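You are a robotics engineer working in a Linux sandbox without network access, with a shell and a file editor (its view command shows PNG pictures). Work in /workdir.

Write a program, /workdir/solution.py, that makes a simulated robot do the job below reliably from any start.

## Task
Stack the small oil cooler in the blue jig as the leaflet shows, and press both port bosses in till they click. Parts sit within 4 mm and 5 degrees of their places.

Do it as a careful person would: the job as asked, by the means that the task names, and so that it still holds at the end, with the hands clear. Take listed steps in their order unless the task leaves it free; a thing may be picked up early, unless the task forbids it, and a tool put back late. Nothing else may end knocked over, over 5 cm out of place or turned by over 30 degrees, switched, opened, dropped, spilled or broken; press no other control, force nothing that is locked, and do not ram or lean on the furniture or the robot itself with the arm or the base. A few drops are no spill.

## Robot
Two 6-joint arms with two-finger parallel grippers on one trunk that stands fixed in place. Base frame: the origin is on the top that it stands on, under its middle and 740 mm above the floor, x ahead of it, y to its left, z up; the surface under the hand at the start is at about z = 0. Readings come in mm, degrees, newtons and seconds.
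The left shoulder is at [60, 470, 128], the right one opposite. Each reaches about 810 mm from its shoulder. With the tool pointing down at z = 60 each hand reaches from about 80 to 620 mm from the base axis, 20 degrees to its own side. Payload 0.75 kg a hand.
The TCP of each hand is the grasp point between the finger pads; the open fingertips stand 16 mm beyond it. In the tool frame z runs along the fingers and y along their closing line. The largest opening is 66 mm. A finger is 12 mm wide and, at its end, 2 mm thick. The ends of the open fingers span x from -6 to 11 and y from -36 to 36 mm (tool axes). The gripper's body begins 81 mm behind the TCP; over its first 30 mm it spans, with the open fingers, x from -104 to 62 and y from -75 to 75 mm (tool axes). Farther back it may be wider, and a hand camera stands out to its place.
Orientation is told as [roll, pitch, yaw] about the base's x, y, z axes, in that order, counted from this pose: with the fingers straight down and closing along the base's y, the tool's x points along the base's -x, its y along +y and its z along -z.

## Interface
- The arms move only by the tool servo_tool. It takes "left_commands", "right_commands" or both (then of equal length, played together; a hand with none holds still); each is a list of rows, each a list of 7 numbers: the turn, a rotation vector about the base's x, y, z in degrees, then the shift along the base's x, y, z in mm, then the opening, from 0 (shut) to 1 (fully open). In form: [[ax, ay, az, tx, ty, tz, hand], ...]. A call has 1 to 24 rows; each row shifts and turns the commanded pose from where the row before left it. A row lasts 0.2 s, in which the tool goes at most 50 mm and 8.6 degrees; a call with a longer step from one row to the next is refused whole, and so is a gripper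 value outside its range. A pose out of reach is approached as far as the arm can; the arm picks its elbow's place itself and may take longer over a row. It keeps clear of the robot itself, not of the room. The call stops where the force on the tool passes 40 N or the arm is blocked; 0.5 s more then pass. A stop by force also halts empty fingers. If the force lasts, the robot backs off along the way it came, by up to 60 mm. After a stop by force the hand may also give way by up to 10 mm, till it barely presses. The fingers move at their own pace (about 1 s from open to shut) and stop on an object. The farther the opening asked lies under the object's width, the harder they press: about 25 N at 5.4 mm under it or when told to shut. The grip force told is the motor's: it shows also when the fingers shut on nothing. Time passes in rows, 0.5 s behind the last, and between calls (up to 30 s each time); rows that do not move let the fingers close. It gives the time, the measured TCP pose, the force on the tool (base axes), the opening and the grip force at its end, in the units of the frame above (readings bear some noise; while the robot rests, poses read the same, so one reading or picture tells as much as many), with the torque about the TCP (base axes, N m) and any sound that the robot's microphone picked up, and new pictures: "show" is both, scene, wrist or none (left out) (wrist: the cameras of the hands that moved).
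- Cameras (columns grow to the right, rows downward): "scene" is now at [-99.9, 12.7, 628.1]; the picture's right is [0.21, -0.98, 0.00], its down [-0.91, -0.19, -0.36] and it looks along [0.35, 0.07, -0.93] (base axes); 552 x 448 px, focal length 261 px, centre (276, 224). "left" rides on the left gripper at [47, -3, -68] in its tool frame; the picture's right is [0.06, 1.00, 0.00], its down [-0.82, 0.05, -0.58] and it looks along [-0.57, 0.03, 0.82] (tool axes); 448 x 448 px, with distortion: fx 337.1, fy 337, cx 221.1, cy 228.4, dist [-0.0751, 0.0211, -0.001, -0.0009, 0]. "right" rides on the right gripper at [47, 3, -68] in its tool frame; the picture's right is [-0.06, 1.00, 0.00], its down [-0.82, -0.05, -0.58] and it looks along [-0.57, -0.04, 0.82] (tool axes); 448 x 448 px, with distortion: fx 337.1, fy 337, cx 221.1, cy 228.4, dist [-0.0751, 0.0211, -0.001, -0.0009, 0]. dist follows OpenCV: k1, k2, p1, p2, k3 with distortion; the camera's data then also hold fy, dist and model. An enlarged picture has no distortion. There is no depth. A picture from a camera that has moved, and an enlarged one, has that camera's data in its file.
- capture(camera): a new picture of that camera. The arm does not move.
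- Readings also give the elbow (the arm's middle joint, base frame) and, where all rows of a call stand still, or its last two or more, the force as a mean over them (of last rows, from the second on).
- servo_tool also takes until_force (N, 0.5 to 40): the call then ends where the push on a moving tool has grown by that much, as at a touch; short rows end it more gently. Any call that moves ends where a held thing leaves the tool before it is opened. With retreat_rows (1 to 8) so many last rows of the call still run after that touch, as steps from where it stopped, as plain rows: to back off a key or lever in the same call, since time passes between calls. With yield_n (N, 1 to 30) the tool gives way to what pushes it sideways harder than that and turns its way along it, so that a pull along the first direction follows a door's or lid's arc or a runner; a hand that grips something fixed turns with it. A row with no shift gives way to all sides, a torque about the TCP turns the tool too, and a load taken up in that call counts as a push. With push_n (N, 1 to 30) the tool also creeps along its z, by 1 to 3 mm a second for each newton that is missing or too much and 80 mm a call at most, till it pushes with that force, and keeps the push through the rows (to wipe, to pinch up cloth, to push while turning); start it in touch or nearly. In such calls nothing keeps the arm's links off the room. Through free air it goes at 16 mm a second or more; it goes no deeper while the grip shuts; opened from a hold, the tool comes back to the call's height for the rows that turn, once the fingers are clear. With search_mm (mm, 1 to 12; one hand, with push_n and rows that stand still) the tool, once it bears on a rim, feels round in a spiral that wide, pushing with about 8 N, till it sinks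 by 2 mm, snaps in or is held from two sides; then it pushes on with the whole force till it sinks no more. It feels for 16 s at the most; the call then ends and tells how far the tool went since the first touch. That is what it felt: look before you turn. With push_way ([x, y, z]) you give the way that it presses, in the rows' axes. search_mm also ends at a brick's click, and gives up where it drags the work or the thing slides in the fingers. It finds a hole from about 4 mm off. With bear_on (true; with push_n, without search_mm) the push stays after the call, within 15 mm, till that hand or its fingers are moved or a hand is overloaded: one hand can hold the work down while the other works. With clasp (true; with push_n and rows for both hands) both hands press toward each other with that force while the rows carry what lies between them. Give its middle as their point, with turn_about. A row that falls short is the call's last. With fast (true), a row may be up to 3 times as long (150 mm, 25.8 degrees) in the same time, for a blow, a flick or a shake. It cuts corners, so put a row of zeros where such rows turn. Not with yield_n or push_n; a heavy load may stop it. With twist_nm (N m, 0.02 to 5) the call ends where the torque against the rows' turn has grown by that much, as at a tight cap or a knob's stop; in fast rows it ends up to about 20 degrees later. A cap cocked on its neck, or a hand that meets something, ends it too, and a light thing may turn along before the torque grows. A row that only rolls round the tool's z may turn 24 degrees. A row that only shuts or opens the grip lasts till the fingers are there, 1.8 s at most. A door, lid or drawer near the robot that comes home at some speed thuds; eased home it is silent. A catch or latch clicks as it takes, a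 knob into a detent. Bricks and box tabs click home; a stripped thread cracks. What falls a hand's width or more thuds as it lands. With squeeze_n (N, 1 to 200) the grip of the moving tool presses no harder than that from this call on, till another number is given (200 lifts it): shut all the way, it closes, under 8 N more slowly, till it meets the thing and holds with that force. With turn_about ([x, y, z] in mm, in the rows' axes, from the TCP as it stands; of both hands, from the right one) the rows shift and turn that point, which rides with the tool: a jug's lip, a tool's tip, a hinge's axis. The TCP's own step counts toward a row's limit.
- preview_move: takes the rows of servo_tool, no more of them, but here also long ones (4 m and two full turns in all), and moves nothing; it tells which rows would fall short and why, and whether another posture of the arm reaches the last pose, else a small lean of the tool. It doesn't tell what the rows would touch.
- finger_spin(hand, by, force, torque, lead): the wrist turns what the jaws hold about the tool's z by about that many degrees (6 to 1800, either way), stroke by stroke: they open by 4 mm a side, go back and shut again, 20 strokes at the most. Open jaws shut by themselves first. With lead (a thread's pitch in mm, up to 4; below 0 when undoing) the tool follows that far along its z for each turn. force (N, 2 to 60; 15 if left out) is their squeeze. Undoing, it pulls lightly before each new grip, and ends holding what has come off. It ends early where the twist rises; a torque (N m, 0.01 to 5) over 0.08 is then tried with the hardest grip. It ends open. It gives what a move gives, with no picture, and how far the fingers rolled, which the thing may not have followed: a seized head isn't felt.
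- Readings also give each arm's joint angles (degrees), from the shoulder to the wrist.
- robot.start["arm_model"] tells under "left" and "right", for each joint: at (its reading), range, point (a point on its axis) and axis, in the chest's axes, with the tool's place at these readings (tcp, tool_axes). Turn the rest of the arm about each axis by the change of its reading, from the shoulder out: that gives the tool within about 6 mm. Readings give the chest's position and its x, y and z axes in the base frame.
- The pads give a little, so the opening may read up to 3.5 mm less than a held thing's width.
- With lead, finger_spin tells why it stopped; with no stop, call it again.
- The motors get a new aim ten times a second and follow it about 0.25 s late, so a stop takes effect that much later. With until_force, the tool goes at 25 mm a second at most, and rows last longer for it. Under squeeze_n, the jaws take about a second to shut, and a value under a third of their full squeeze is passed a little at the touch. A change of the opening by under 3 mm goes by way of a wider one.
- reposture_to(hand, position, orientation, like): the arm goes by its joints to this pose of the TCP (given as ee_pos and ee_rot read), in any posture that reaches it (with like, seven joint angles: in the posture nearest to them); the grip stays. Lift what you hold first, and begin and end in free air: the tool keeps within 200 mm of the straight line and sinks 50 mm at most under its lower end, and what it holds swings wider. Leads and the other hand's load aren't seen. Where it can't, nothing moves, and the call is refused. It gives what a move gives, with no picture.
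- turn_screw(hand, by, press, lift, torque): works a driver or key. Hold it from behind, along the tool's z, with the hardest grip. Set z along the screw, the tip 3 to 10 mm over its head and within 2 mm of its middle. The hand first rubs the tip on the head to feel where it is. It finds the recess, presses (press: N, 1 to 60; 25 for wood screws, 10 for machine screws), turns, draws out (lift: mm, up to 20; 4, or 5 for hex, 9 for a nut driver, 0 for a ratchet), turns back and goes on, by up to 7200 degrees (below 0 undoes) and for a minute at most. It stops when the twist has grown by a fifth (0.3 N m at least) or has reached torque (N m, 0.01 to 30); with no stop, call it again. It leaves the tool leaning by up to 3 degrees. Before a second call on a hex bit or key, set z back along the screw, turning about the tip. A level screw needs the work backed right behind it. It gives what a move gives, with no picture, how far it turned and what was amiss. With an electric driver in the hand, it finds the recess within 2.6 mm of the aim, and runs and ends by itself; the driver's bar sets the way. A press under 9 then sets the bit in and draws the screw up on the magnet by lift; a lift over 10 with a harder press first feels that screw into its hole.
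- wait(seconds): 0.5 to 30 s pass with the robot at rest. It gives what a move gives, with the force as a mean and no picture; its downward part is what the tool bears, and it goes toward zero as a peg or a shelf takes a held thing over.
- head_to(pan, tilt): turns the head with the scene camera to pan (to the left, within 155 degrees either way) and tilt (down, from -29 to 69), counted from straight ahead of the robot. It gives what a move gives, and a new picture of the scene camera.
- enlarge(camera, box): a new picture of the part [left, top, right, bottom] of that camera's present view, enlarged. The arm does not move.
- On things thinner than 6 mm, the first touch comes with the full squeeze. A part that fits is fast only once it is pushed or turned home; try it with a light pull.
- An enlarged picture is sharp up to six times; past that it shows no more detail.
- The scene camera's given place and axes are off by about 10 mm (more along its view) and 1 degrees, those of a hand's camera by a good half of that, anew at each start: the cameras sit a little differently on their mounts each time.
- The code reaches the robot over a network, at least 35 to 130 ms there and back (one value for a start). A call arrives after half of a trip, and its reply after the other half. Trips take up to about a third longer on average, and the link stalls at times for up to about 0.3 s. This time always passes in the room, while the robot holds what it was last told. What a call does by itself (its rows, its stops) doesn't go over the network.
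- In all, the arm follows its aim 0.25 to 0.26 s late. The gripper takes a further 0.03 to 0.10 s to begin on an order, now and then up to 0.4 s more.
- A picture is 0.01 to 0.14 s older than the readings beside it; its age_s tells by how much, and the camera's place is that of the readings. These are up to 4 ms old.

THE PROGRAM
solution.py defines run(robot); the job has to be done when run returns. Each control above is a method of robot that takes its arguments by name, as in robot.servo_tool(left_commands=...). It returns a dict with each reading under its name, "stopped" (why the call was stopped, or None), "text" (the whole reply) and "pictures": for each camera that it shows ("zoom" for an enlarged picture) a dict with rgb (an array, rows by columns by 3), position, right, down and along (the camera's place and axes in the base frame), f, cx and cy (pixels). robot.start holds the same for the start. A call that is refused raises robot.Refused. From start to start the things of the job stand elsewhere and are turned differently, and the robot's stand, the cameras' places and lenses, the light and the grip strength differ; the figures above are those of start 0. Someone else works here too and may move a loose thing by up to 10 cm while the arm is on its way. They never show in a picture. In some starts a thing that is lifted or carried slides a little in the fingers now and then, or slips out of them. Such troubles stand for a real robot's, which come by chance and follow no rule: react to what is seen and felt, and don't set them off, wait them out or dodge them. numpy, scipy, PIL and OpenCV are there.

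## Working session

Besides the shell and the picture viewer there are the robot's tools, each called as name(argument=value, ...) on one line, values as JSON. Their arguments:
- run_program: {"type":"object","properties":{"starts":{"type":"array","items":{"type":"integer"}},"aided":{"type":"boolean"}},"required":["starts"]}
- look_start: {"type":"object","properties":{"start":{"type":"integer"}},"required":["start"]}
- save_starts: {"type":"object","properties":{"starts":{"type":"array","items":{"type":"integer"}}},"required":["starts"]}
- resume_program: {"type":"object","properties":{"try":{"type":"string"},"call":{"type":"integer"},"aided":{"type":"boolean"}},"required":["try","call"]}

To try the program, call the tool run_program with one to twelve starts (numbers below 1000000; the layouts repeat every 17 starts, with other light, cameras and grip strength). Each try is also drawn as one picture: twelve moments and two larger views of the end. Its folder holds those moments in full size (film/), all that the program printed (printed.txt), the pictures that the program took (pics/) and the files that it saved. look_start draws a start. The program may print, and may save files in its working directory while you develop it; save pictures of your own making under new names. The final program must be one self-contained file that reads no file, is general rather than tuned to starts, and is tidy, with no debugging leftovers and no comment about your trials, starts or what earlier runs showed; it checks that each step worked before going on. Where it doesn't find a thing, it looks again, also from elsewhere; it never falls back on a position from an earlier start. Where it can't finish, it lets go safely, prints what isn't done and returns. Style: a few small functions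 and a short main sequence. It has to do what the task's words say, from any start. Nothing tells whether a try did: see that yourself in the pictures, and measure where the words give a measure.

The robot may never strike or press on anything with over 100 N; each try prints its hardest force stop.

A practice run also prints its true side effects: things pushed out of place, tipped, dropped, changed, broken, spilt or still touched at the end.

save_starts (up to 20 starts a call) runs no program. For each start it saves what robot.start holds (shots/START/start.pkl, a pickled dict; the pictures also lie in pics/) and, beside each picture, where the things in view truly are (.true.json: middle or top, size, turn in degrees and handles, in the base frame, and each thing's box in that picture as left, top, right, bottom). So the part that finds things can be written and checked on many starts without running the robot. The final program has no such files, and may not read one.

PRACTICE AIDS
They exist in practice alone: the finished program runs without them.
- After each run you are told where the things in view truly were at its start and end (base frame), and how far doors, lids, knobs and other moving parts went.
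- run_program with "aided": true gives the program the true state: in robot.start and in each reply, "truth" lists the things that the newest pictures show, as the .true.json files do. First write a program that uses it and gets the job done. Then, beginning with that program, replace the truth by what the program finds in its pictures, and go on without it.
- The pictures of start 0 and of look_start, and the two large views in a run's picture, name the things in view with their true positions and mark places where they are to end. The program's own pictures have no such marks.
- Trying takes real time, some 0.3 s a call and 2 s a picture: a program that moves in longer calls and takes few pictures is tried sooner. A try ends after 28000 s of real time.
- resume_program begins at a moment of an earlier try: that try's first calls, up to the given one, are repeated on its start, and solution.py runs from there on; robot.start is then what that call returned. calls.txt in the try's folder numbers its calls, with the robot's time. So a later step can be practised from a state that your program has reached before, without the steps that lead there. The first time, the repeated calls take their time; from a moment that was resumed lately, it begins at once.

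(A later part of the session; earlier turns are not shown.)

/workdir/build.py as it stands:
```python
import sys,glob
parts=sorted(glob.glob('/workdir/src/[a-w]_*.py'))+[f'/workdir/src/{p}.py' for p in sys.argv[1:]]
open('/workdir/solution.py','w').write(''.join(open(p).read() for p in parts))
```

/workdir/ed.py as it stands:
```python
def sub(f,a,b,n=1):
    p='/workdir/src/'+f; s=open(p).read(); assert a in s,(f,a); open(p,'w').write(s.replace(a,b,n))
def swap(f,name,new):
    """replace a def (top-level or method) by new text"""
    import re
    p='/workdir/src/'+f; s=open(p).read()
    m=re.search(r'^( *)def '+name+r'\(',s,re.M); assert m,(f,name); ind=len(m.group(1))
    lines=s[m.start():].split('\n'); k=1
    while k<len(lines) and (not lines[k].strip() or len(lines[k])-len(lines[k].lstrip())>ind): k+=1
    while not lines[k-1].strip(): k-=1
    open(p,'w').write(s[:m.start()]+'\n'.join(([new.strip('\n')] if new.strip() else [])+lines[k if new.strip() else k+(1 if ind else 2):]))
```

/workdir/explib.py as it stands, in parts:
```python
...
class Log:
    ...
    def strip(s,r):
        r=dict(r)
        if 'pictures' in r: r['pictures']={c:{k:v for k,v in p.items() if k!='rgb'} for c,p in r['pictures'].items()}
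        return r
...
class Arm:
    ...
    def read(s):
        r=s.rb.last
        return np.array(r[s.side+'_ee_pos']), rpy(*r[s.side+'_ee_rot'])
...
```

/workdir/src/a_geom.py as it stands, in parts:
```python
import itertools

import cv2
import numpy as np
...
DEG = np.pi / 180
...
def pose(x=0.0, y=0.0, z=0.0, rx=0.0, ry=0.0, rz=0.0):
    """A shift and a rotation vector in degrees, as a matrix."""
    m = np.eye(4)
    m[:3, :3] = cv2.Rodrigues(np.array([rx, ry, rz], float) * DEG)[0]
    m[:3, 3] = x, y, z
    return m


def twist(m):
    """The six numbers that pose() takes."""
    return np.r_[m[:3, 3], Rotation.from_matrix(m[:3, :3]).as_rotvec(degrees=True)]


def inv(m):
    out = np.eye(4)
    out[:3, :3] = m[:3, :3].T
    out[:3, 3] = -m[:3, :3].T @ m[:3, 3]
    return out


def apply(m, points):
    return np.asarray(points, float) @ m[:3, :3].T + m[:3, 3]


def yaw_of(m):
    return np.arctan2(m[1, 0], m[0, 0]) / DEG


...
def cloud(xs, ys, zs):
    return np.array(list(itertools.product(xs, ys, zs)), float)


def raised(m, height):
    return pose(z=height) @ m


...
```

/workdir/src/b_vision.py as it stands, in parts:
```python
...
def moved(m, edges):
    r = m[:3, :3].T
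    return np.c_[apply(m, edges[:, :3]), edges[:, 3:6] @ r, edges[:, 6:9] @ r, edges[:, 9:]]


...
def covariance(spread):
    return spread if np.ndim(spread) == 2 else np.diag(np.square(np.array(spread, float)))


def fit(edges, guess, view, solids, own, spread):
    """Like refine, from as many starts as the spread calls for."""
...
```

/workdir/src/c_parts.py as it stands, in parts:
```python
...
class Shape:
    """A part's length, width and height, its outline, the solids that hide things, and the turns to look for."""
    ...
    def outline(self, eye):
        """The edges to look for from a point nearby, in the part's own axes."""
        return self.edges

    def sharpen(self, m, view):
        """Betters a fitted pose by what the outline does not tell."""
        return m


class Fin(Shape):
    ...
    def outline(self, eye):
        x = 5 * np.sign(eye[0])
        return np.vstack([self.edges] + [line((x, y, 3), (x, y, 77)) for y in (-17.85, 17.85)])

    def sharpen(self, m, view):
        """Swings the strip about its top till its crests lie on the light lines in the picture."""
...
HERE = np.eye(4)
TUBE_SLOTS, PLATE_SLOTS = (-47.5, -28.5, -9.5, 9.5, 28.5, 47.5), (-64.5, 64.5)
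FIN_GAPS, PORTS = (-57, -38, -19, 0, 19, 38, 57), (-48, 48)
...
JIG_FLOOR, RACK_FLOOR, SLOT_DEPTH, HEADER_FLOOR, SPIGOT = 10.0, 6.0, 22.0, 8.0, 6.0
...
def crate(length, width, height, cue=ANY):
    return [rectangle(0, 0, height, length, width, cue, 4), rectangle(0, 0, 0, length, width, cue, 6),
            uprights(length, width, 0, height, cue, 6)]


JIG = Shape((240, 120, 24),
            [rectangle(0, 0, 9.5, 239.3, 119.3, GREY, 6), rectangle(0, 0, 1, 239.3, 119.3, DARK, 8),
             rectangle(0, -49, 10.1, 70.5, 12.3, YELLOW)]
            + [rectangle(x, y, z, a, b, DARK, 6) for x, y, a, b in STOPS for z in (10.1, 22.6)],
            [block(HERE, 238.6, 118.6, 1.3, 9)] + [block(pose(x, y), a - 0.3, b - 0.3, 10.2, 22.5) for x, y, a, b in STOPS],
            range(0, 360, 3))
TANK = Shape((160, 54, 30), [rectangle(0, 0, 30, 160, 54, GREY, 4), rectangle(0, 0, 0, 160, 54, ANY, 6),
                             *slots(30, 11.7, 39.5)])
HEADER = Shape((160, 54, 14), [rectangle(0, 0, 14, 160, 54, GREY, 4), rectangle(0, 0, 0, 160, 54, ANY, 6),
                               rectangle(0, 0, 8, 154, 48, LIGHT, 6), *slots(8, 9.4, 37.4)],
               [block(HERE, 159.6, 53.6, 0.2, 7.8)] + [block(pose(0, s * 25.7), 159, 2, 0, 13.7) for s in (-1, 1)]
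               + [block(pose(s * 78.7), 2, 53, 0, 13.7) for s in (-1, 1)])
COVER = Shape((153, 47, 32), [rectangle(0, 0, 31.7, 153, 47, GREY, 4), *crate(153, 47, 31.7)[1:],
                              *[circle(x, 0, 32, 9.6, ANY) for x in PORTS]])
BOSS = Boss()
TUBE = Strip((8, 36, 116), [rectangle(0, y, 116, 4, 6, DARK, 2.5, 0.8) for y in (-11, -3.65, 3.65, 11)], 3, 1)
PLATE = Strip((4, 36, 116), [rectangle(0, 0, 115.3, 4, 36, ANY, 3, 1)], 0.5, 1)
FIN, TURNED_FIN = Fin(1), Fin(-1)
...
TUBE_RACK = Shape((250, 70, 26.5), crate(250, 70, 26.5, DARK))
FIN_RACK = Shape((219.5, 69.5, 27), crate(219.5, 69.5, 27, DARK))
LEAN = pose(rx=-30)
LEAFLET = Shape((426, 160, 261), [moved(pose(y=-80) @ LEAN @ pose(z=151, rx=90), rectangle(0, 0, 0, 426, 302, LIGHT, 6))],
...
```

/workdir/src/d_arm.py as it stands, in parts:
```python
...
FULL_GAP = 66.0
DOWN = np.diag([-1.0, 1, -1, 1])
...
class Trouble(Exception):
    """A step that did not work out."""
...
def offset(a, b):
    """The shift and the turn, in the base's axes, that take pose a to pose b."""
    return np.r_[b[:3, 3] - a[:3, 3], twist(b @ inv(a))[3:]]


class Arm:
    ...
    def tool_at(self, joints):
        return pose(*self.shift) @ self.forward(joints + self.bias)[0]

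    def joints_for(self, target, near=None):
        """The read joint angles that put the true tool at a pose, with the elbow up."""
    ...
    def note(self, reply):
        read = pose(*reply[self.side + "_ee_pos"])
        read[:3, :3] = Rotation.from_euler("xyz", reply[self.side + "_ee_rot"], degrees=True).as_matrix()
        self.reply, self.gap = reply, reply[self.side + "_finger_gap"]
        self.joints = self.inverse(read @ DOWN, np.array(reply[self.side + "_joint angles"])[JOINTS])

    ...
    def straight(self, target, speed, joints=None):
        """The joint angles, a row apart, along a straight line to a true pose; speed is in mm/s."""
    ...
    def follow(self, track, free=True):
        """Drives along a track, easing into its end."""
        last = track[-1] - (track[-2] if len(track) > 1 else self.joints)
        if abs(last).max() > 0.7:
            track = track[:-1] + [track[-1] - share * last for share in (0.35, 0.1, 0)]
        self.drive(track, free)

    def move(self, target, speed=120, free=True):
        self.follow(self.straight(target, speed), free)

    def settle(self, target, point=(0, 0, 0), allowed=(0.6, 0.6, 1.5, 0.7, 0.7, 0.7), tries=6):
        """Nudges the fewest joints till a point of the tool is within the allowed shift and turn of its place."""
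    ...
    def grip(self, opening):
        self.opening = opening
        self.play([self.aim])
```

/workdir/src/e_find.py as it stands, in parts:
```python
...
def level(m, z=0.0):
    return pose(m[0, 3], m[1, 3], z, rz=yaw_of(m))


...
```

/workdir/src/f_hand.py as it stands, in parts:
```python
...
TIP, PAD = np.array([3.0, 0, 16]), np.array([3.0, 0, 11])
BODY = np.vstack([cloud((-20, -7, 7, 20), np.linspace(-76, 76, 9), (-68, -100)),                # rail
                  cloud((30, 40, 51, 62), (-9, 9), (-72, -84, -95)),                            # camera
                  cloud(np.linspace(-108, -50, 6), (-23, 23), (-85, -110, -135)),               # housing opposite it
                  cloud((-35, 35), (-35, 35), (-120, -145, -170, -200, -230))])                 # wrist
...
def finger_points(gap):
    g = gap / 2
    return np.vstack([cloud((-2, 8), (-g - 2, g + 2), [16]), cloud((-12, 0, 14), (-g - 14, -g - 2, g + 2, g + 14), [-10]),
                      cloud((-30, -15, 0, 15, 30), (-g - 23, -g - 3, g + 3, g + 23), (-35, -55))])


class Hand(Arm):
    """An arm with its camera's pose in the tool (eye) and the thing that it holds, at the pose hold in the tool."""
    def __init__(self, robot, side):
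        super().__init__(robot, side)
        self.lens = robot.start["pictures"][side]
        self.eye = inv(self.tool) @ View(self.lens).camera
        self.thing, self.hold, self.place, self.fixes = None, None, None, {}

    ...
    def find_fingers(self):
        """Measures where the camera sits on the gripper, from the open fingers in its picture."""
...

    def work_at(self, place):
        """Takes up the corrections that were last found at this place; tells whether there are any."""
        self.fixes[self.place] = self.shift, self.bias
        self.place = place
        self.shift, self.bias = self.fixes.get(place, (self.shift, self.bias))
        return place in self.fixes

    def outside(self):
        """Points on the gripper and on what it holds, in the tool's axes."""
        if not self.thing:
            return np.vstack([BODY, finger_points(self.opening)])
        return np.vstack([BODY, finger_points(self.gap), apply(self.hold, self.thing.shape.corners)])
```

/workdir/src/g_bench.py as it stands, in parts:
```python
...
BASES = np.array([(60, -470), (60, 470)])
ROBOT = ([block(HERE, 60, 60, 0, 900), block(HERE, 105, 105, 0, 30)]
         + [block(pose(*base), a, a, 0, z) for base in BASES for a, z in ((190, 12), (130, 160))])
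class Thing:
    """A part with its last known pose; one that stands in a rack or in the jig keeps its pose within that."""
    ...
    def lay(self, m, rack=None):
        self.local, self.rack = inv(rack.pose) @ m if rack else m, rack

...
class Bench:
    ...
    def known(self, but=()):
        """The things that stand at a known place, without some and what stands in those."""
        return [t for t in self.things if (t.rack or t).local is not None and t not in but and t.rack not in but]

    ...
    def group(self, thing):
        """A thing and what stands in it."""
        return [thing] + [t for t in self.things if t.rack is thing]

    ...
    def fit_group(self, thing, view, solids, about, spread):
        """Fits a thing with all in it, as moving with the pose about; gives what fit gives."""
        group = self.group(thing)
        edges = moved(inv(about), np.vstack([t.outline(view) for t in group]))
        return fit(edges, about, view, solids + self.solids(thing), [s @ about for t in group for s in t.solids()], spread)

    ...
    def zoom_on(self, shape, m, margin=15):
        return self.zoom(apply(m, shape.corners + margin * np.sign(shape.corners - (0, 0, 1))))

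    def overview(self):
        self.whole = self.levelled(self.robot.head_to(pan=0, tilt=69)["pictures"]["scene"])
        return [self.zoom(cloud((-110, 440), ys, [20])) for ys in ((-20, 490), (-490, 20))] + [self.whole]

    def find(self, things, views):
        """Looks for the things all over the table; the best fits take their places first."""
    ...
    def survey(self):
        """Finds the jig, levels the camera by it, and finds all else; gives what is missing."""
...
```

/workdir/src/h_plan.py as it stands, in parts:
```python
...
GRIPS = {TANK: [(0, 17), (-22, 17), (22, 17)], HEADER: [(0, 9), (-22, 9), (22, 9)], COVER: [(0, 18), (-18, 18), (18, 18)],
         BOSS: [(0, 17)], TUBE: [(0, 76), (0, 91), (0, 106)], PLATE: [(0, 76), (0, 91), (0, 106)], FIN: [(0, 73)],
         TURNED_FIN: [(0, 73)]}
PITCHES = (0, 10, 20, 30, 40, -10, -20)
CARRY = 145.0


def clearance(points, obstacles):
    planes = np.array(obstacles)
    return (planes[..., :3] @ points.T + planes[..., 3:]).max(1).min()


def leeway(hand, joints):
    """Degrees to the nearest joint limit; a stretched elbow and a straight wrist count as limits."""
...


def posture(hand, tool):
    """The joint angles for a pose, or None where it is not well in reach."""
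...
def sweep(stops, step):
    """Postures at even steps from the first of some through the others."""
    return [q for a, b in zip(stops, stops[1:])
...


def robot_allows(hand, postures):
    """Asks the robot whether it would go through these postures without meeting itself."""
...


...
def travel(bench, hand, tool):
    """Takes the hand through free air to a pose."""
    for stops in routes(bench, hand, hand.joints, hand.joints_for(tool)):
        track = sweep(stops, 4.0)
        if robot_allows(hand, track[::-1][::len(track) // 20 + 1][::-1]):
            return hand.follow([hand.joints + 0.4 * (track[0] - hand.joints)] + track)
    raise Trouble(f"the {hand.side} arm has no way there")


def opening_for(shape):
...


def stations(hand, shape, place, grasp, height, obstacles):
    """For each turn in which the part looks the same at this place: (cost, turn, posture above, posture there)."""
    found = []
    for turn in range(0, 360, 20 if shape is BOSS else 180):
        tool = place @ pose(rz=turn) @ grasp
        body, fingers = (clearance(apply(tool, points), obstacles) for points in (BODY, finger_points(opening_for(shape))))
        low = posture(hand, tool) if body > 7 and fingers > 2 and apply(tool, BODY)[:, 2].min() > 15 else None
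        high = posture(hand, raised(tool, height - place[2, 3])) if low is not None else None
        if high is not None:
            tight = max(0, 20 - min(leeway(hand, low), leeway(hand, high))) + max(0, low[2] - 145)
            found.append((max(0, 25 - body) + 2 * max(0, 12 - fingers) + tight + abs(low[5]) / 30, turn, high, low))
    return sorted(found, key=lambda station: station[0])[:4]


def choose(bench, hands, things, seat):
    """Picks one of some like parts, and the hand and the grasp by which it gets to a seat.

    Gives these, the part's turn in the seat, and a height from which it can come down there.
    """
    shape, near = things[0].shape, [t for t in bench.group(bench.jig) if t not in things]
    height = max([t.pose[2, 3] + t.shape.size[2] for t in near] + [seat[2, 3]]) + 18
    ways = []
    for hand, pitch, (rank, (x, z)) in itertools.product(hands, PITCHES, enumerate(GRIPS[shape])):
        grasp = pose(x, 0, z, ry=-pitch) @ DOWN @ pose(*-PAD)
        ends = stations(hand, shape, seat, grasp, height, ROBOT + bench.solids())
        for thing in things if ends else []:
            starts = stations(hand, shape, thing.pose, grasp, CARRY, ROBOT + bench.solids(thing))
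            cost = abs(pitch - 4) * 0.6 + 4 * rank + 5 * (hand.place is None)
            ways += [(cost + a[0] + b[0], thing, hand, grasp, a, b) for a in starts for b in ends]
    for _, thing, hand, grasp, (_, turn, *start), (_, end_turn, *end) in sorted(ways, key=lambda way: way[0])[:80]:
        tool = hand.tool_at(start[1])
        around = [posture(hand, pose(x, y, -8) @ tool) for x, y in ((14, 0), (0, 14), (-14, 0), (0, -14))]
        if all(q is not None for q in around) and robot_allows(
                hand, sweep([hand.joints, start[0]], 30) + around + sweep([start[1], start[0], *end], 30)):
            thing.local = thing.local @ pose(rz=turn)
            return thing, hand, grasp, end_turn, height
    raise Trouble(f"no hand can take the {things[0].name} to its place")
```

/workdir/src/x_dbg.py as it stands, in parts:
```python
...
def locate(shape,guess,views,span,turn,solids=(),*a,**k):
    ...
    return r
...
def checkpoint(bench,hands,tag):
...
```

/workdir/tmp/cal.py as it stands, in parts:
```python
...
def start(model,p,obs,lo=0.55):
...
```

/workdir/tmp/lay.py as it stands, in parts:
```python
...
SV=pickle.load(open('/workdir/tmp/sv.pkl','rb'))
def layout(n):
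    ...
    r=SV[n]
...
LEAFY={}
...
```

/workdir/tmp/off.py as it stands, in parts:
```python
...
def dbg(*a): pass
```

View /workdir/tmp/a.png

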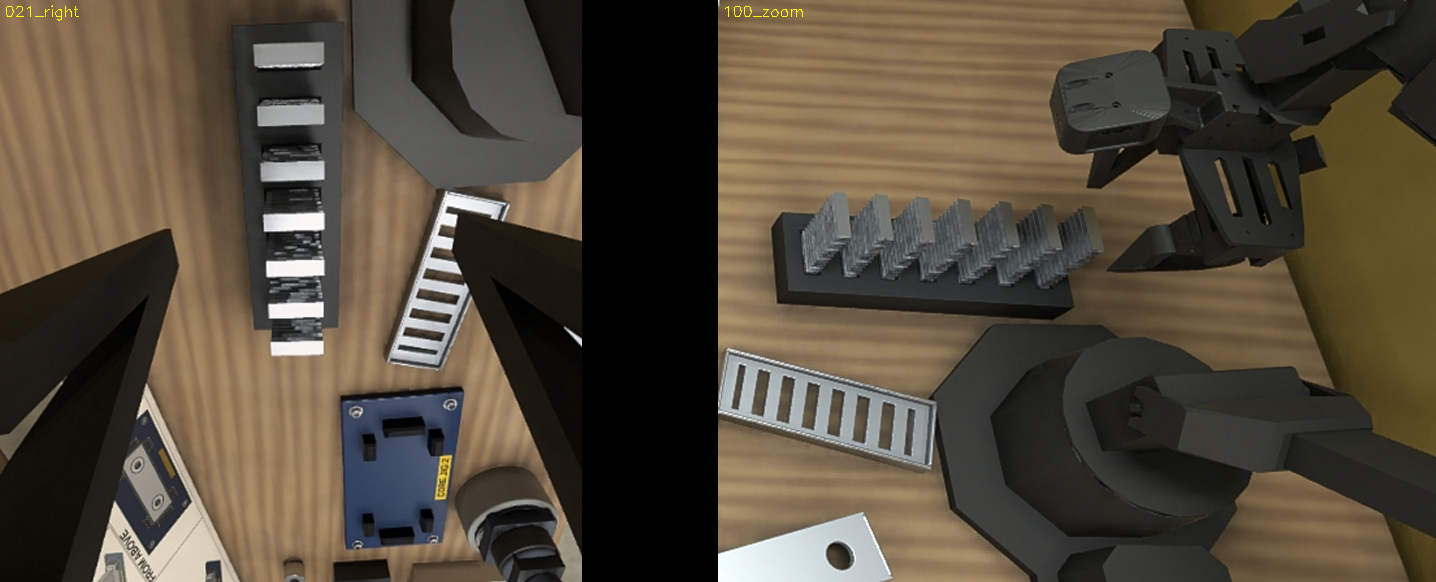

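```bash
cd /workdir; rm -rf src_old2; cp -r src src_old2; cat > tmp/e.py <<'E'
from ed import *
swap('f_hand.py','work_at','''
    def work_at(self, place):
        """Takes up the corrections that were last found at this place; tells whether there are any."""
        self.place = place
        self.shift, self.bias = self.fixes.get(place, (self.shift, self.bias))
        return place in self.fixes

    def correct(self, seen, truth):
        super().correct(seen, truth)
        self.fixes[self.place] = self.shift, self.bias
''')
sub('f_hand.py','self.thing, self.hold, self.place, self.fixes = None, None, None, {}','self.thing, self.hold, self.place, self.fixes, self.parked = None, None, None, {}, False')
sub('h_plan.py','''    """Takes the hand through free air to a pose."""
''','''    """Takes the hand through free air to a pose."""
    hand.parked = False
''')
s=open('src/h_plan.py').read()
s=s[:s.index('def stations')]+'''def stations(hand, shape, place, grasp, height, obstacles, leans=(0,)):
    """The best ways to have a part in a grasp at a place: (cost, turn, lean, posture above, posture there)."""
    found, fingers = [], finger_points(opening_for(shape))
    for turn, lean in itertools.product(range(0, 360, 20 if shape is BOSS else 180), leans):
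        tool = place @ pose(rz=turn) @ grasp @ leaning(lean)
        body = min(clearance(apply(tool, BODY), obstacles), clearance(apply(tool, BODY), ROBOT) + 7,
                   apply(tool, BODY)[:, 2].min() - 8)
        tips = clearance(apply(tool, fingers), ROBOT + obstacles)
        low = posture(hand, tool) if body > 7 and tips > 2 else None
        high = posture(hand, raised(tool, height - place[2, 3])) if low is not None else None
        if high is not None:
            tight = max(0, 20 - min(leeway(hand, low), leeway(hand, high))) + max(0, low[2] - 145)
            cost = max(0, 25 - body) + 2 * max(0, 12 - tips) + tight + abs(low[5]) / 30 + 3 * abs(lean)
            found.append((cost, turn, lean, high, low))
    return sorted(found, key=lambda station: station[0])[:4]


def leaning(angle):
    """A sideways lean of the tool about its pads; a part that is gripped so straightens up between them."""
    return pose(*PAD, rx=angle) @ pose(*-PAD)


def choose(bench, hands, things, seat):
    """Picks one of some like parts, and the hand and the grasp by which it gets to a seat; None if there is no way."""
    shape, near = things[0].shape, [t for t in bench.group(bench.jig) if t not in things]
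    height = max([t.pose[2, 3] + t.shape.size[2] for t in near] + [seat[2, 3]]) + 18
    ways = []
    for hand, pitch, (rank, (x, z)) in itertools.product(hands, PITCHES, enumerate(GRIPS[shape])):
        grasp = pose(x, 0, z, ry=-pitch) @ DOWN @ pose(*-PAD)
        hand.work_at(bench.jig)
        ends = stations(hand, shape, seat, grasp, height, bench.solids(*things))
        for thing in things if ends else []:
            hand.work_at(thing.rack or thing)
            starts = stations(hand, shape, thing.pose, grasp, CARRY, bench.solids(thing), (0, -5, 5))
            cost = abs(pitch - 4) * 0.6 + 4 * rank + 5 * hand.parked
            ways += [(cost + a[0] + b[0], thing, hand, grasp, a, b) for a in starts for b in ends]
    ways.sort(key=lambda way: way[0])
    for margin, (_, thing, hand, grasp, (_, turn, lean, *start), (_, end_turn, _, *end)) in itertools.product((14, 7), ways[:50]):
        tool = hand.tool_at(start[1])
        around = [posture(hand, pose(margin * x, margin * y, -5) @ tool) for x, y in ((1, 0), (0, 1), (-1, 0), (0, -1))]
        if all(q is not None for q in around) and robot_allows(
                hand, sweep([hand.joints, start[0]], 30) + around + sweep([start[1], start[0], *end], 30)):
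            thing.local = thing.local @ pose(rz=turn)
            return Way(thing, hand, grasp, lean, end_turn, height)
    return None
'''
s=s.replace('CARRY = 145.0\n','''CARRY = 145.0

# A part, the hand and the grasp for it, the hand's lean as it grips, the part's turn in its seat,
# and a height from which it can come down there.
Way = namedtuple("Way", "thing hand grasp lean turn height")
''')
open('src/h_plan.py','w').write(s)
sub('a_geom.py','import itertools\n','import itertools\nfrom collections import namedtuple\n')
sub('c_parts.py','LEAN = pose(rx=-30)','STACK = Shape((160, 54, 160), crate(160, 54, 160))\nLEAN = pose(rx=-30)')
E
PYTHONPATH=. python3 tmp/e.py
cat > src/i_act.py <<'E'


# ---------------------------------------------------------------- looking and picking

def park(bench, hand):
    hand.opening = FULL_GAP
    if not hand.parked:
        travel(bench, hand, pose(320, hand.points[0, 1], 260, ry=15) @ DOWN)
    hand.parked = True


def stand_back(bench, hand):
    """Takes the hand out of the head camera's view of the jig."""
    roll = hand.joints[5]
    joints = hand.joints_for(pose(240, 0.68 * hand.points[0, 1], 280) @ DOWN)
    travel(bench, hand, hand.tool_at(np.r_[joints[:5], roll]))


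def tie(hand, thing, share, seen):
    """Ties the hand's readings to a thing that its camera has seen at some pose."""
    if share < (0.35 if thing.shape in (JIG, TUBE_RACK, FIN_RACK) else 0.5):
        raise Trouble(f"the {hand.side} hand does not see the {thing.name} where it was")
    hand.correct(seen, thing.pose)


def visit(bench, hand, thing, yaw):
    """Takes the hand to where its camera sees the whole of a thing, unless it has been there before."""
    if hand.work_at(thing):
        return
    shape = bench.outline(thing)
    middle = apply(thing.pose, (0, 0, shape.edges[:, 2].mean()))
    for turn, pitch, distance in itertools.product((0, 35, -35, 180), (-10, 0, -25, 15, -40), (2.3, 2.9)):
        sight = hand.eye[:3, 3] + (distance + shape.size[0] / 400) * (TIP - hand.eye[:3, 3])
        tool = pose(*middle, rz=yaw + turn) @ pose(ry=-pitch) @ DOWN @ pose(*-sight)
        joints = posture(hand, tool)
        if (joints is not None and clearance(apply(tool, hand.outside()), ROBOT + bench.solids()) > 25
                and robot_allows(hand, sweep([hand.joints, joints], 30))):
            travel(bench, hand, tool)
            return tie(hand, thing, *locate(shape, thing.pose, [hand.view()], 40, 7, hand.solids() + bench.solids(thing),
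                                            (8, 3, 3), lifts=(-12, 0, 12)))
    raise Trouble(f"the {hand.side} hand gets no view of the {thing.name}")


def slide_out(bench, thing):
    """The shortest slide that frees a part which lies close in at an arm's base."""
    def cost(shift):
        corners = apply(thing.pose, thing.shape.corners) + shift
        near = np.linalg.norm(corners[:, None, :2] - BASES, axis=2).min()
        return np.linalg.norm(shift) + 5 * max(0, 128 - near) + 5 * max(0, 6 - clearance(corners, bench.solids(thing)))

    if thing.rack or thing.pose[2, 3] > 5:
        return np.zeros(3)
    return min(cloud(range(-48, 49, 8), range(-48, 49, 8), [0]), key=cost)


def pick(bench, way):
    thing, hand, base = way.thing, way.hand, way.thing.rack or way.thing
    hand.opening = FULL_GAP
    visit(bench, hand, base, yaw_of(thing.pose))
    tool, slide = thing.pose @ way.grasp @ leaning(way.lean), slide_out(bench, thing)
    depth = thing.shape.size[2] - apply(way.grasp, TIP)[2]
    travel(bench, hand, raised(tool, depth + 45))
    hand.move(raised(tool, depth + 18))
    about = raised(thing.pose, thing.shape.size[2])
    view = hand.view(apply(about, cloud((-35, 35), (-35, 35), [0])) if thing.shape is BOSS else None)
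    seen, share, _ = bench.fit_group(base, view, hand.solids(), about, (5, 5, 4, 1, 1, 2))
    tie(hand, base, share, seen @ inv(about) @ base.pose)
    hand.opening = opening_for(thing.shape)
    hand.move(raised(tool, depth + 6), 60)
    hand.settle(raised(tool, depth + 6), TIP, (1.5, 1.5, 4, 1, 1, 1))
    hand.move(tool, 60)
    hand.settle(tool, TIP, (1, 1, 1.2, 0.8, 0.8, 0.8))
    hand.grip(0)
    dbg(hand, 'gripped')
    if abs(hand.gap - thing.shape.size[1] + 1) > 4:
        raise Trouble(f"the fingers missed the {thing.name}")
    hand.thing, hand.hold, before = thing, leaning(-way.lean) @ inv(hand.tool) @ thing.pose, thing.pose
    hand.hold = inv(hand.tool @ leaning(-way.lean)) @ before
    thing.lay(None)
    if slide.any():
        hand.move(pose(*slide[:2], 2) @ hand.tool, 40, free=False)
    track = hand.straight(raised(hand.tool, 28), 50)
    hand.follow(track + hand.straight(raised(hand.tool, max(CARRY - before[2, 3], 40)), 150, track[-1]))
    dbg(hand, 'lifted')
    see_held(bench, hand, close_view(hand), (2, 1, 2, 1, 2.5, 1))


# ---------------------------------------------------------------- placing

SLIPS = (2, 1, 2.3, 1, 5, 9), (4, 1, 5, 1, 3, 3)        # how far a part may turn, or slide, in the fingers
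NUDGES = (0, 0), (0, 0), (0.7, 0.8), (-0.7, -0.8), (0.7, -0.8), (-0.7, 0.8)      # the aim's offset at each try


def see_held(bench, hand, view, *spreads):
    """Measures how the part sits in the fingers, by wider searches where the first fits badly; gives the covariance."""
    thing, pads = hand.thing, pose(*apply(inv(hand.hold), PAD))
    guess, eye, solids = hand.load @ pads, apply(inv(hand.load), view.camera[:3, 3]), hand.solids() + bench.solids()
    best, doubt = 0.35, covariance(spreads[0])
    for spread, shape in itertools.product(spreads, thing.shape.twins):
        if best < 0.75:
            m, share, left = fit(moved(inv(pads), shape.outline(eye)), guess, view, solids, [s @ pads for s in shape.solids], spread)
            if share > best + 0.06:
                best, doubt, thing.shape = share, left, shape
                hand.hold = inv(hand.tool) @ shape.sharpen(m @ inv(pads), view)
    lever = np.eye(6)
    lever[:3, 3:] = np.cross(np.eye(3), pads[:3, 3]) * DEG
    return lever @ doubt @ lever.T


def close_view(hand):
    """The hand's picture, enlarged to the held part and what is next to it."""
    shape = hand.thing.shape
    return hand.view(apply(hand.load, shape.corners + (24, 10, 0) * np.sign(shape.corners)))


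def measure(bench, hand, spread, slips=()):
    """Finds where the held part is over the jig, by the hand's camera and, where it can tell, by the head's."""
    view, small = hand.view(), hand.thing.shape in (FIN, TURNED_FIN, BOSS)
    doubt = see_held(bench, hand, close_view(hand) if small else view, (1, 0.5, 1, 0.5, 1, 0.5), *slips)
    shape, load = hand.thing.shape, hand.load
    seen, share, rest = bench.fit_group(bench.cover if shape is BOSS else bench.jig, view,
                                        hand.solids() + [s @ inv(load) for s in shape.solids], load, spread)
    if share > 0.35:
        hand.correct(seen, load)
    if small:
        return
    doubt += (rest if share > 0.35 else covariance(spread)) + covariance((0.4, 0.4, 0.4, 0.2, 0.2, 0.2))
    load, view = hand.load, bench.zoom_on(shape, hand.load, 25 if shape is COVER else 15)
    seen, share, _ = fit(shape.outline(apply(inv(load), view.camera[:3, 3])), load, view,
                         hand.solids(True) + bench.solids(), shape.solids, doubt)
    if share > 0.45:
        hand.correct(load, seen)
    if shape is COVER:
        blocking = hand.solids(True) + [s @ inv(hand.load) for s in shape.solids]
        seen, share, _ = bench.fit_group(bench.header, view, blocking, bench.header.pose, (2, 1, 0.1, 0.1, 0.1, 0.4))
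        if share > 0.5:
            bench.header.lay(seen, bench.jig)


def align(bench, hand, goal):
    """Brings the held part to the pose that goal gives, measuring anew till it is seen there."""
    allowed = np.array((1, 1, 2, 0.9, 0.9, 1.2))
    for _ in range(4):
        hand.settle(goal() @ inv(hand.hold), hand.hold[:3, 3], 0.75 * allowed)
        measure(bench, hand, (1.2, 1.2, 1, 0.4, 0.4, 0.4))
        dbg(hand, 'hover', goal())
        if abs(offset(hand.load, goal()) / allowed).max() < 1:
            break


def lower(hand, seat, height, speed=25):
    """Lowers the held part to a height over its seat; gives the height that it has got to."""
    hand.move(raised(seat, height) @ inv(hand.hold), speed, free=False)
    dbg(hand, f'lowered {height}', seat)
    return (hand.load - seat)[2, 3]


def enter(hand, seat, entry):
    """Feeds the part into the mouth of its seat; tells whether it went in. A boss has to be heard to snap home."""
    if hand.thing.shape is BOSS:
        hand.sounds = ""
        return any(lower(hand, seat, height) is not None and "snap" in hand.sounds for height in (0, -4, -8))
    return any(lower(hand, seat, entry - depth) < max(entry - 4, 2) for depth in (8, 14))


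def let_go(hand, m, rack, clear):
    """Leaves the held part at a pose, and draws the fingers up to a height."""
    hand.grip(opening_for(hand.thing.shape))
    hand.thing.lay(m, rack)
    hand.thing = None
    hand.move(raised(hand.tool, clear - apply(hand.tool, TIP)[2]), 80)


def place(bench, way, step):
    thing, hand = way.thing, way.hand

    def seat(height=0.0, nudge=(0, 0)):
        return step.support.pose @ pose(*nudge, height) @ step.seat @ pose(rz=way.turn)

    hand.work_at(bench.jig)
    above = seat(way.height - seat()[2, 3])
    travel(bench, hand, above @ inv(hand.hold))
    see_held(bench, hand, close_view(hand), (1, 0.5, 1, 0.5, 1, 0.5), *SLIPS)
    hand.settle(above @ inv(hand.hold), hand.hold[:3, 3], (2.5, 2.5, 4, 2, 2, 2))
    for attempt, nudge in enumerate(NUDGES):
        hand.move(seat(step.entry + 14) @ inv(hand.hold))
        measure(bench, hand, (4, 4, 3, 1.2, 1.2, 1.5), SLIPS if attempt else ())
        dbg(hand, 'first', seat(step.entry + 14))
        hand.move(seat(step.entry + 4, nudge) @ inv(hand.hold), 60)
        align(bench, hand, lambda: seat(step.entry + 4, nudge))
        if enter(hand, seat(0, nudge), step.entry):
            break
    else:
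        raise Trouble(f"the {thing.name} does not go in")
    if thing.shape is not BOSS:
        lower(hand, seat(), step.drop or -2, 50)
    let_go(hand, seat(), bench.jig, seat(max(thing.shape.size[2], step.entry) + 20)[2, 3])


def set_down(bench, hand, m):
    """Stands the held part on the table, feeling for it."""
    travel(bench, hand, raised(m, 60) @ inv(hand.hold))
    lower(hand, m, 14, 80)
    hand.settle(raised(m, 14) @ inv(hand.hold), hand.hold[:3, 3], (3, 3, 2, 1, 1, 3))
    for height in range(10, -15, -3):
        if lower(hand, m, height) > height + 2.5:
            break
    let_go(hand, level(hand.load), None, hand.thing.shape.size[2] + 50)


def check(bench, hand, thing):
    stand_back(bench, hand)
    seat = thing.pose
    share, seen = locate(thing.shape, seat, [bench.zoom_on(thing.shape, seat)], 8, 2, bench.solids(thing), (0.5, 0.5, 0.5), 0.7)
    note(thing.name, 'placed', round(share, 2), twist(inv(seat) @ seen))
    if thing.shape in (TANK, HEADER, COVER) and share > 0.6:
        thing.lay(level(seen, seat[2, 3]), bench.jig)
E
sed -i '/hand.thing, hand.hold, before = thing, leaning/c\    hand.thing, before = thing, thing.pose' src/i_act.py
cat > src/j_main.py <<'E'


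# ---------------------------------------------------------------- the job

# Parts to take one from, the thing that carries its seat, the seat on that, the height of the seat's mouth,
# and the height from which the part is let slide home by itself.
Step = namedtuple("Step", "things support seat entry drop", defaults=[0])


def steps(bench):
    """The leaflet's steps. Tubes go in from the right and fins from the left, away from the hand that brings them."""
    yield Step([bench.tank], bench.jig, pose(z=JIG_FLOOR), 16)
    left = np.sign(bench.tank.pose[1, 0])
    for things, places in ((bench.tubes, TUBE_SLOTS), (bench.plates, PLATE_SLOTS)):
        for x in places:
            yield Step(things, bench.tank, pose(left * x, 0, 30 - SLOT_DEPTH), SLOT_DEPTH)
    for x in FIN_GAPS:
        yield Step(bench.fins, bench.tank, pose(-left * x, 0, 30), 94, 28)
    yield Step([bench.header], bench.tank, pose(z=110), 14)
    yield Step([bench.cover], bench.header, pose(z=HEADER_FLOOR), 6)
    for x in PORTS:
        yield Step(bench.bosses, bench.cover, pose(x, 0, 32 - SPIGOT), SPIGOT)


def get_ready(bench, hands, hand):
    """Gets the other hand out of the way, and this one to know the jig."""
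    for other in hands:
        if other is not hand:
            park(bench, other)
    outward = (bench.jig.pose[1, 0] < 0) == (hand.side == "left")
    visit(bench, hand, bench.jig, yaw_of(bench.jig.pose) + (0 if outward else 180))


def fit_in(bench, hands, step):
    things = sorted([t for t in step.things if t.rack is not bench.jig], key=lambda t: t.pose[1, 3])
    way = choose(bench, hands, things[::max(1, len(things) - 1)], raised(step.support.pose @ step.seat, step.drop))
    if not way:
        raise Trouble(f"no hand can take the {things[0].name} to its place")
    note('==', way.thing.name, way.hand.side, -twist(way.grasp @ DOWN)[4].round(), apply(way.grasp, PAD), *way[3:])
    get_ready(bench, hands, way.hand)
    pick(bench, way)
    place(bench, way, step)
    check(bench, way.hand, way.thing)


def way_when_stacked(bench, hands, boss):
    """How a boss would get to the ports once the stack stands."""
    bench.things.append(Thing("stack", STACK, HERE, bench.jig))
    ways = all(choose(bench, hands, [boss], bench.jig.pose @ pose(x, 0, 160.1)) for x in PORTS)
    bench.things.pop()
    return ways


def move_aside(bench, hands, boss):
    """Moves a boss that the stack would shut in to the nearest free spot."""
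    old = boss.pose
    spots = [pose(*spot) for spot in cloud(range(-20, 361, 20), range(-340, 341, 20), [0])
             if clearance(spot[None] + (0, 0, 5), ROBOT + bench.solids(boss)) > 50]
    for spot in sorted(spots, key=lambda spot: np.linalg.norm(spot - old))[:40:2]:
        boss.lay(spot)
        served = way_when_stacked(bench, hands, boss)
        boss.lay(old)
        way = served and choose(bench, hands, [boss], spot)
        if way:
            note('== aside', way.hand.side, twist(old), twist(spot))
            get_ready(bench, hands, way.hand)
            pick(bench, way)
            return set_down(bench, way.hand, spot @ pose(rz=way.turn))


def recover(bench, hands):
    """Frees the hands after a mishap, and looks anew for the loose parts."""
    for hand in hands:
        if not hand.parked:
            if hand.thing and hand.gap > hand.thing.shape.size[1] - 6:
                raise Trouble(f"the {hand.thing.name} is still in the hand")
            hand.thing = None
            hand.grip(FULL_GAP)
            hand.move(raised(hand.tool, max(10, 190 - apply(hand.tool, TIP)[2])), 80, free=False)
            park(bench, hand)
    loose = [t for t in bench.loose if not t.rack]
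    missing = bench.find(loose, bench.overview()) + [t for t in bench.things if t.local is None]
    note('recovered', [t.name for t in missing], [twist(t.pose)[[0, 1, 5]] for t in loose if t.local is not None])
    for hand, thing in itertools.product(hands, loose):
        hand.fixes.pop(thing, None)
    if missing:
        raise Trouble(f"the {missing[0].name} is lost")


def persist(bench, hands, action, *what):
    """Does something, and after a mishap sorts things out and tries again."""
    for _ in range(3):
        try:
            return action(bench, hands, *what)
        except Trouble as trouble:
            note('!! trouble', trouble)
            recover(bench, hands)
    action(bench, hands, *what)


def prepare(robot):
    bench, hands = Bench(robot), [Hand(robot, side) for side in ("left", "right")]
    for hand in hands:
        park(bench, hand)
        note(hand.find_fingers())
    note('missing', [t.name for t in bench.survey()])
    note(*[f"{t.name}{twist(t.pose)[[0, 1, 5]].round()}" for t in bench.known() if not t.rack])
    for boss in bench.bosses:
        if not way_when_stacked(bench, hands, boss):
            persist(bench, hands, move_aside, boss)
    return bench, hands


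def run(robot):
    bench, hands = prepare(robot)
    for i, step in enumerate(steps(bench)):
        checkpoint(bench, hands, i)
        persist(bench, hands, fit_in, step)
    for hand in hands:
        park(bench, hand)
    note('ALL DONE')
E
cat > tmp/pl.py <<'E'
exec(open('/workdir/tmp/lay.py').read())
import time
SV[5]['fins']=pose(275,-296,0,rz=110)
for n in [int(a) for a in sys.argv[1:]] or range(17):
    b,hands=layout(n); out=[]; t=time.time()
    out.append([way_when_stacked(b,hands,x) for x in b.bosses]); out.append(round(time.time()-t))
    for step in steps(b):
        things = sorted([t for t in step.things if t.rack is not b.jig], key=lambda t: t.pose[1, 3]); seat=step.support.pose@step.seat
        w = choose(b, hands, things[::max(1, len(things) - 1)], raised(seat, step.drop))
        if w:
            thing,hand,grasp,lean,turn,height=w; g=apply(grasp,PAD)
            out.append(f"{thing.name[:2]}{hand.side[0].upper()}{-twist(grasp @ DOWN)[4]:.0f}"+(f"z{g[2]:.0f}" if thing.shape in(TUBE,PLATE) and g[2]>77 else '')+(f"x{g[0]:.0f}" if abs(g[0])>1 else '')+(f'/{lean}' if lean else ''))
            for h in hands: h.parked=h is not hand
        else: thing=things[0]; turn=0; out.append(f'**{thing.name}**')
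        thing.lay(seat@pose(rz=turn),b.jig)
    print(n,round(time.time()-t),*out,flush=True)
E
python3 tmp/pl.py 0 1 2 3 4 5 6 7 8 > tmp/o1 & python3 tmp/pl.py 9 10 11 12 13 14 15 16 > tmp/o2; wait; cat tmp/o1 tmp/o2
```

```text
0 37 [True, True] 10 loL-10 tuL10 tuL10 tuL10 tuL10 tuL-0 tuL-0 siL20 siL-0 fiR20 fiR10 fiR10 fiR-0 fiR-0 fiR-0 fiR-0 heR-0 upR-0 boL10 boL-0
1 30 [True, True] 5 loL-0 tuL-0 tuL10 tuL10 tuL-0 tuL-0 tuL-0 siL20z91 siL-0 fiR20 fiR10 fiR10 fiR10 fiR-0 fiR-0 fiR-0 heR-0 upR-0 boL10 boL-20
2 32 [True, True] 10 loL-0 tuL10 tuL20z91 tuL10 tuL10 tuL10 tuL-0 siL20 siL-0 fiR10 fiR-0 fiR-0 fiR-0 fiR20 fiR-0 fiR20 heR-0 upR-0 boL20 boL-0
3 29 [True, True] 5 loL-0 tuL10 tuL10 tuL10 tuL10 tuL-0 tuL-0 siL20 siL-0 fiR20 fiR10 fiR10 fiR-0 fiR-0 fiR-0 fiR-0 heR-0 upR-0 boL-20 boL-10
4 22 [True, False] 4 loL-0 tuL10 tuL20 tuL10 tuL10 tuL10 tuL-0 siL30z91 siL10 fiR10 fiR-0 fiR-0 fiR-0 fiR10 fiR-0 fiR-0 heR-10 upR-0 boL20 **boss 2**
5 32 [True, True] 7 loL-0 tuL-0 tuL10 tuL10 tuL-0 tuL-0 tuL-0 siL20z91 siL-0 fiR20 fiR20 fiR10 fiR10 fiR10 fiR-0 fiR-0 heR-0x-22 upR-0 boL10 boL-10
6 33 [True, True] 10 loL-0x22 tuL10 tuL20 tuL20 tuL10 tuL10 tuL-0 siL30z91 siL-0 fiR10 fiR-0 fiR-0 fiR-0 fiR-0 fiR-0 fiR-0 heR-0 upR-0x-18 boR10 boL-0
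7 28 [True, False] 5 loL-0 tuL-0 tuL-0 tuL-0 tuL-0 tuL-0 tuL-0 siL10 siL-0 fiL30 fiR30 fiR20 fiR20 fiR10 fiR10 fiR10 heR10 upR10 boL-0 **boss 2**
8 32 [True, True] 8 loL-0 tuL10 tuL10 tuL10 tuL10 tuL-0 tuL-0 siL20 siL-0 fiR20 fiR10 fiR10 fiR10 fiR-0 fiR-0 fiR-0 heR-0 upR-0 boL10 boL-0
9 39 [True, True] 10 loL-0 tuL10 tuL10 tuL10 tuL10 tuL-0 tuL-0 siL20 siL-0 fiR20 fiR10 fiR10 fiR10 fiR-0 fiR-0 fiR-0 heR-0 upR-0 boR20 boL-0
10 31 [True, True] 9 loL-0 tuL-0 tuL10 tuL10 tuL-0 tuL-0 tuL-0 siL20 siL10 fiR20 fiR10 fiR10 fiR-0 fiR-0 fiR-0 fiR10 heR-0 upR10x-18 boL-10 boL-10
11 36 [True, True] 11 loL-0 tuL-0 tuL10 tuL10 tuL-0 tuL-0 tuL-0 siL20 siL10z91 fiR20 fiR10 fiR10 fiR-0 fiR-0 fiR-0 fiR10 heR-0 upR-0 boL10 boL-0
12 36 [True, True] 9 loR-0 tuL-0 tuL10 tuL10 tuL-0 tuL-0 tuL-0 siL20z91 siL-0 fiR20 fiR10 fiR10 fiR10 fiR-0 fiR-0 fiR-0 heR-0 upR-0 boL10 boL-0
13 35 [True, True] 11 loL-0 tuL10 tuL20 tuL10 tuL10 tuL10 tuL-0 siL30z106 siL-0 fiR10 fiR-0 fiR-0 fiR-0 fiR-0 fiR-0 fiR-0 heR-0 upR-0 boL20 boL-0
14 36 [True, True] 11 loL10x-22 tuL30 tuR20 tuR30z91 tuL30z91 tuL20 tuL20 siR20 siL20 fiR-0 fiR-0 fiR-0 fiR-0 fiR-0 fiR-0 fiR-0 heR-0 upR-0 boR20 boL20
15 39 [True, True] 11 loL-0 tuL10 tuL10 tuL10 tuL10 tuL-0 tuL-0 siL20 siL-0 fiR20 fiR10 fiR10 fiR-0 fiR-0 fiR-0 fiR-0 heR-0 upR-0 boL10 boL-0
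16 39 [True, True] 11 loL-0 tuL20 tuL30z91 tuL20 tuL20 tuL10 tuL10 siR30 siL10 fiR10 fiR-0 fiR-0 fiR-0 fiR-0 fiR-0 fiR-0 heR-0 upR-0 boL30 boL10
```

```bash
cd /workdir; python3 build.py x_dbg; cat > dg.sh <<'E'
#!/bin/bash
# dg.sh run : one line per part
python3 /workdir/dg.py "$@"
E
chmod +x dg.sh; cat > dg.py <<'E'
import sys,glob,re
def digest(d,full):
    out=[]; cur=None; t0=0
    for l in open(d+'/log.txt'):
        w=l.split()
        if len(w)<2: 
            continue
        if w[1]=='==':
            name=re.sub(r' ?(strip|plate|tank)','',' '.join(w[2:]).split('[')[0]).replace(' left ','L').replace(' right ','R').replace('.0','').replace(' ','').replace('-0','0')
            cur=[name,0,'']; out.append(cur)
        elif w[1]=='first' and cur: cur[1]+=1
        elif 'placed' in w and cur:
            i=w.index('placed'); v=[float(x) for x in re.findall(r'-?\d+\.?\d*',' '.join(w[i+1:]))]
            if v[0]<0.6 or abs(v[1])>1.6 or abs(v[2])>2.5 or full: cur[2]+=f'<{v[0]:.2f} {v[1]:.1f} {v[2]:.1f}>'
        elif w[1]=='!!':
            s=' '.join(w[2:])
            if s.startswith('heard'): s=s[7:]
            out.append([f'\n   !!{w[0]} '+s[:110] if s!='snap' else 'snap',0,''])
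        elif w[1] in('recovered','ALL','cpu') or 'Trouble' in l[:30] or 'Error' in w[0] or 'Refused' in w[0] or (w[1]=='missing' and len(w[2])>2): out.append(['\n   '+l.strip()[:200] if w[1] not in('cpu','ALL') else ' '.join(w),0,''])
    print(d.split('/')[-1],' '.join(n+(f'x{k}' if k>1 else '')+s for n,k,s in out))
full='full' in sys.argv
for a in sys.argv[1:]:
    for d in sorted(glob.glob(f'/workdir/runs/{a}*'),key=lambda d:(d.split('_')[0],int(d.split('start')[-1]))): digest(d,full)
E
```

```text
(no output)
```

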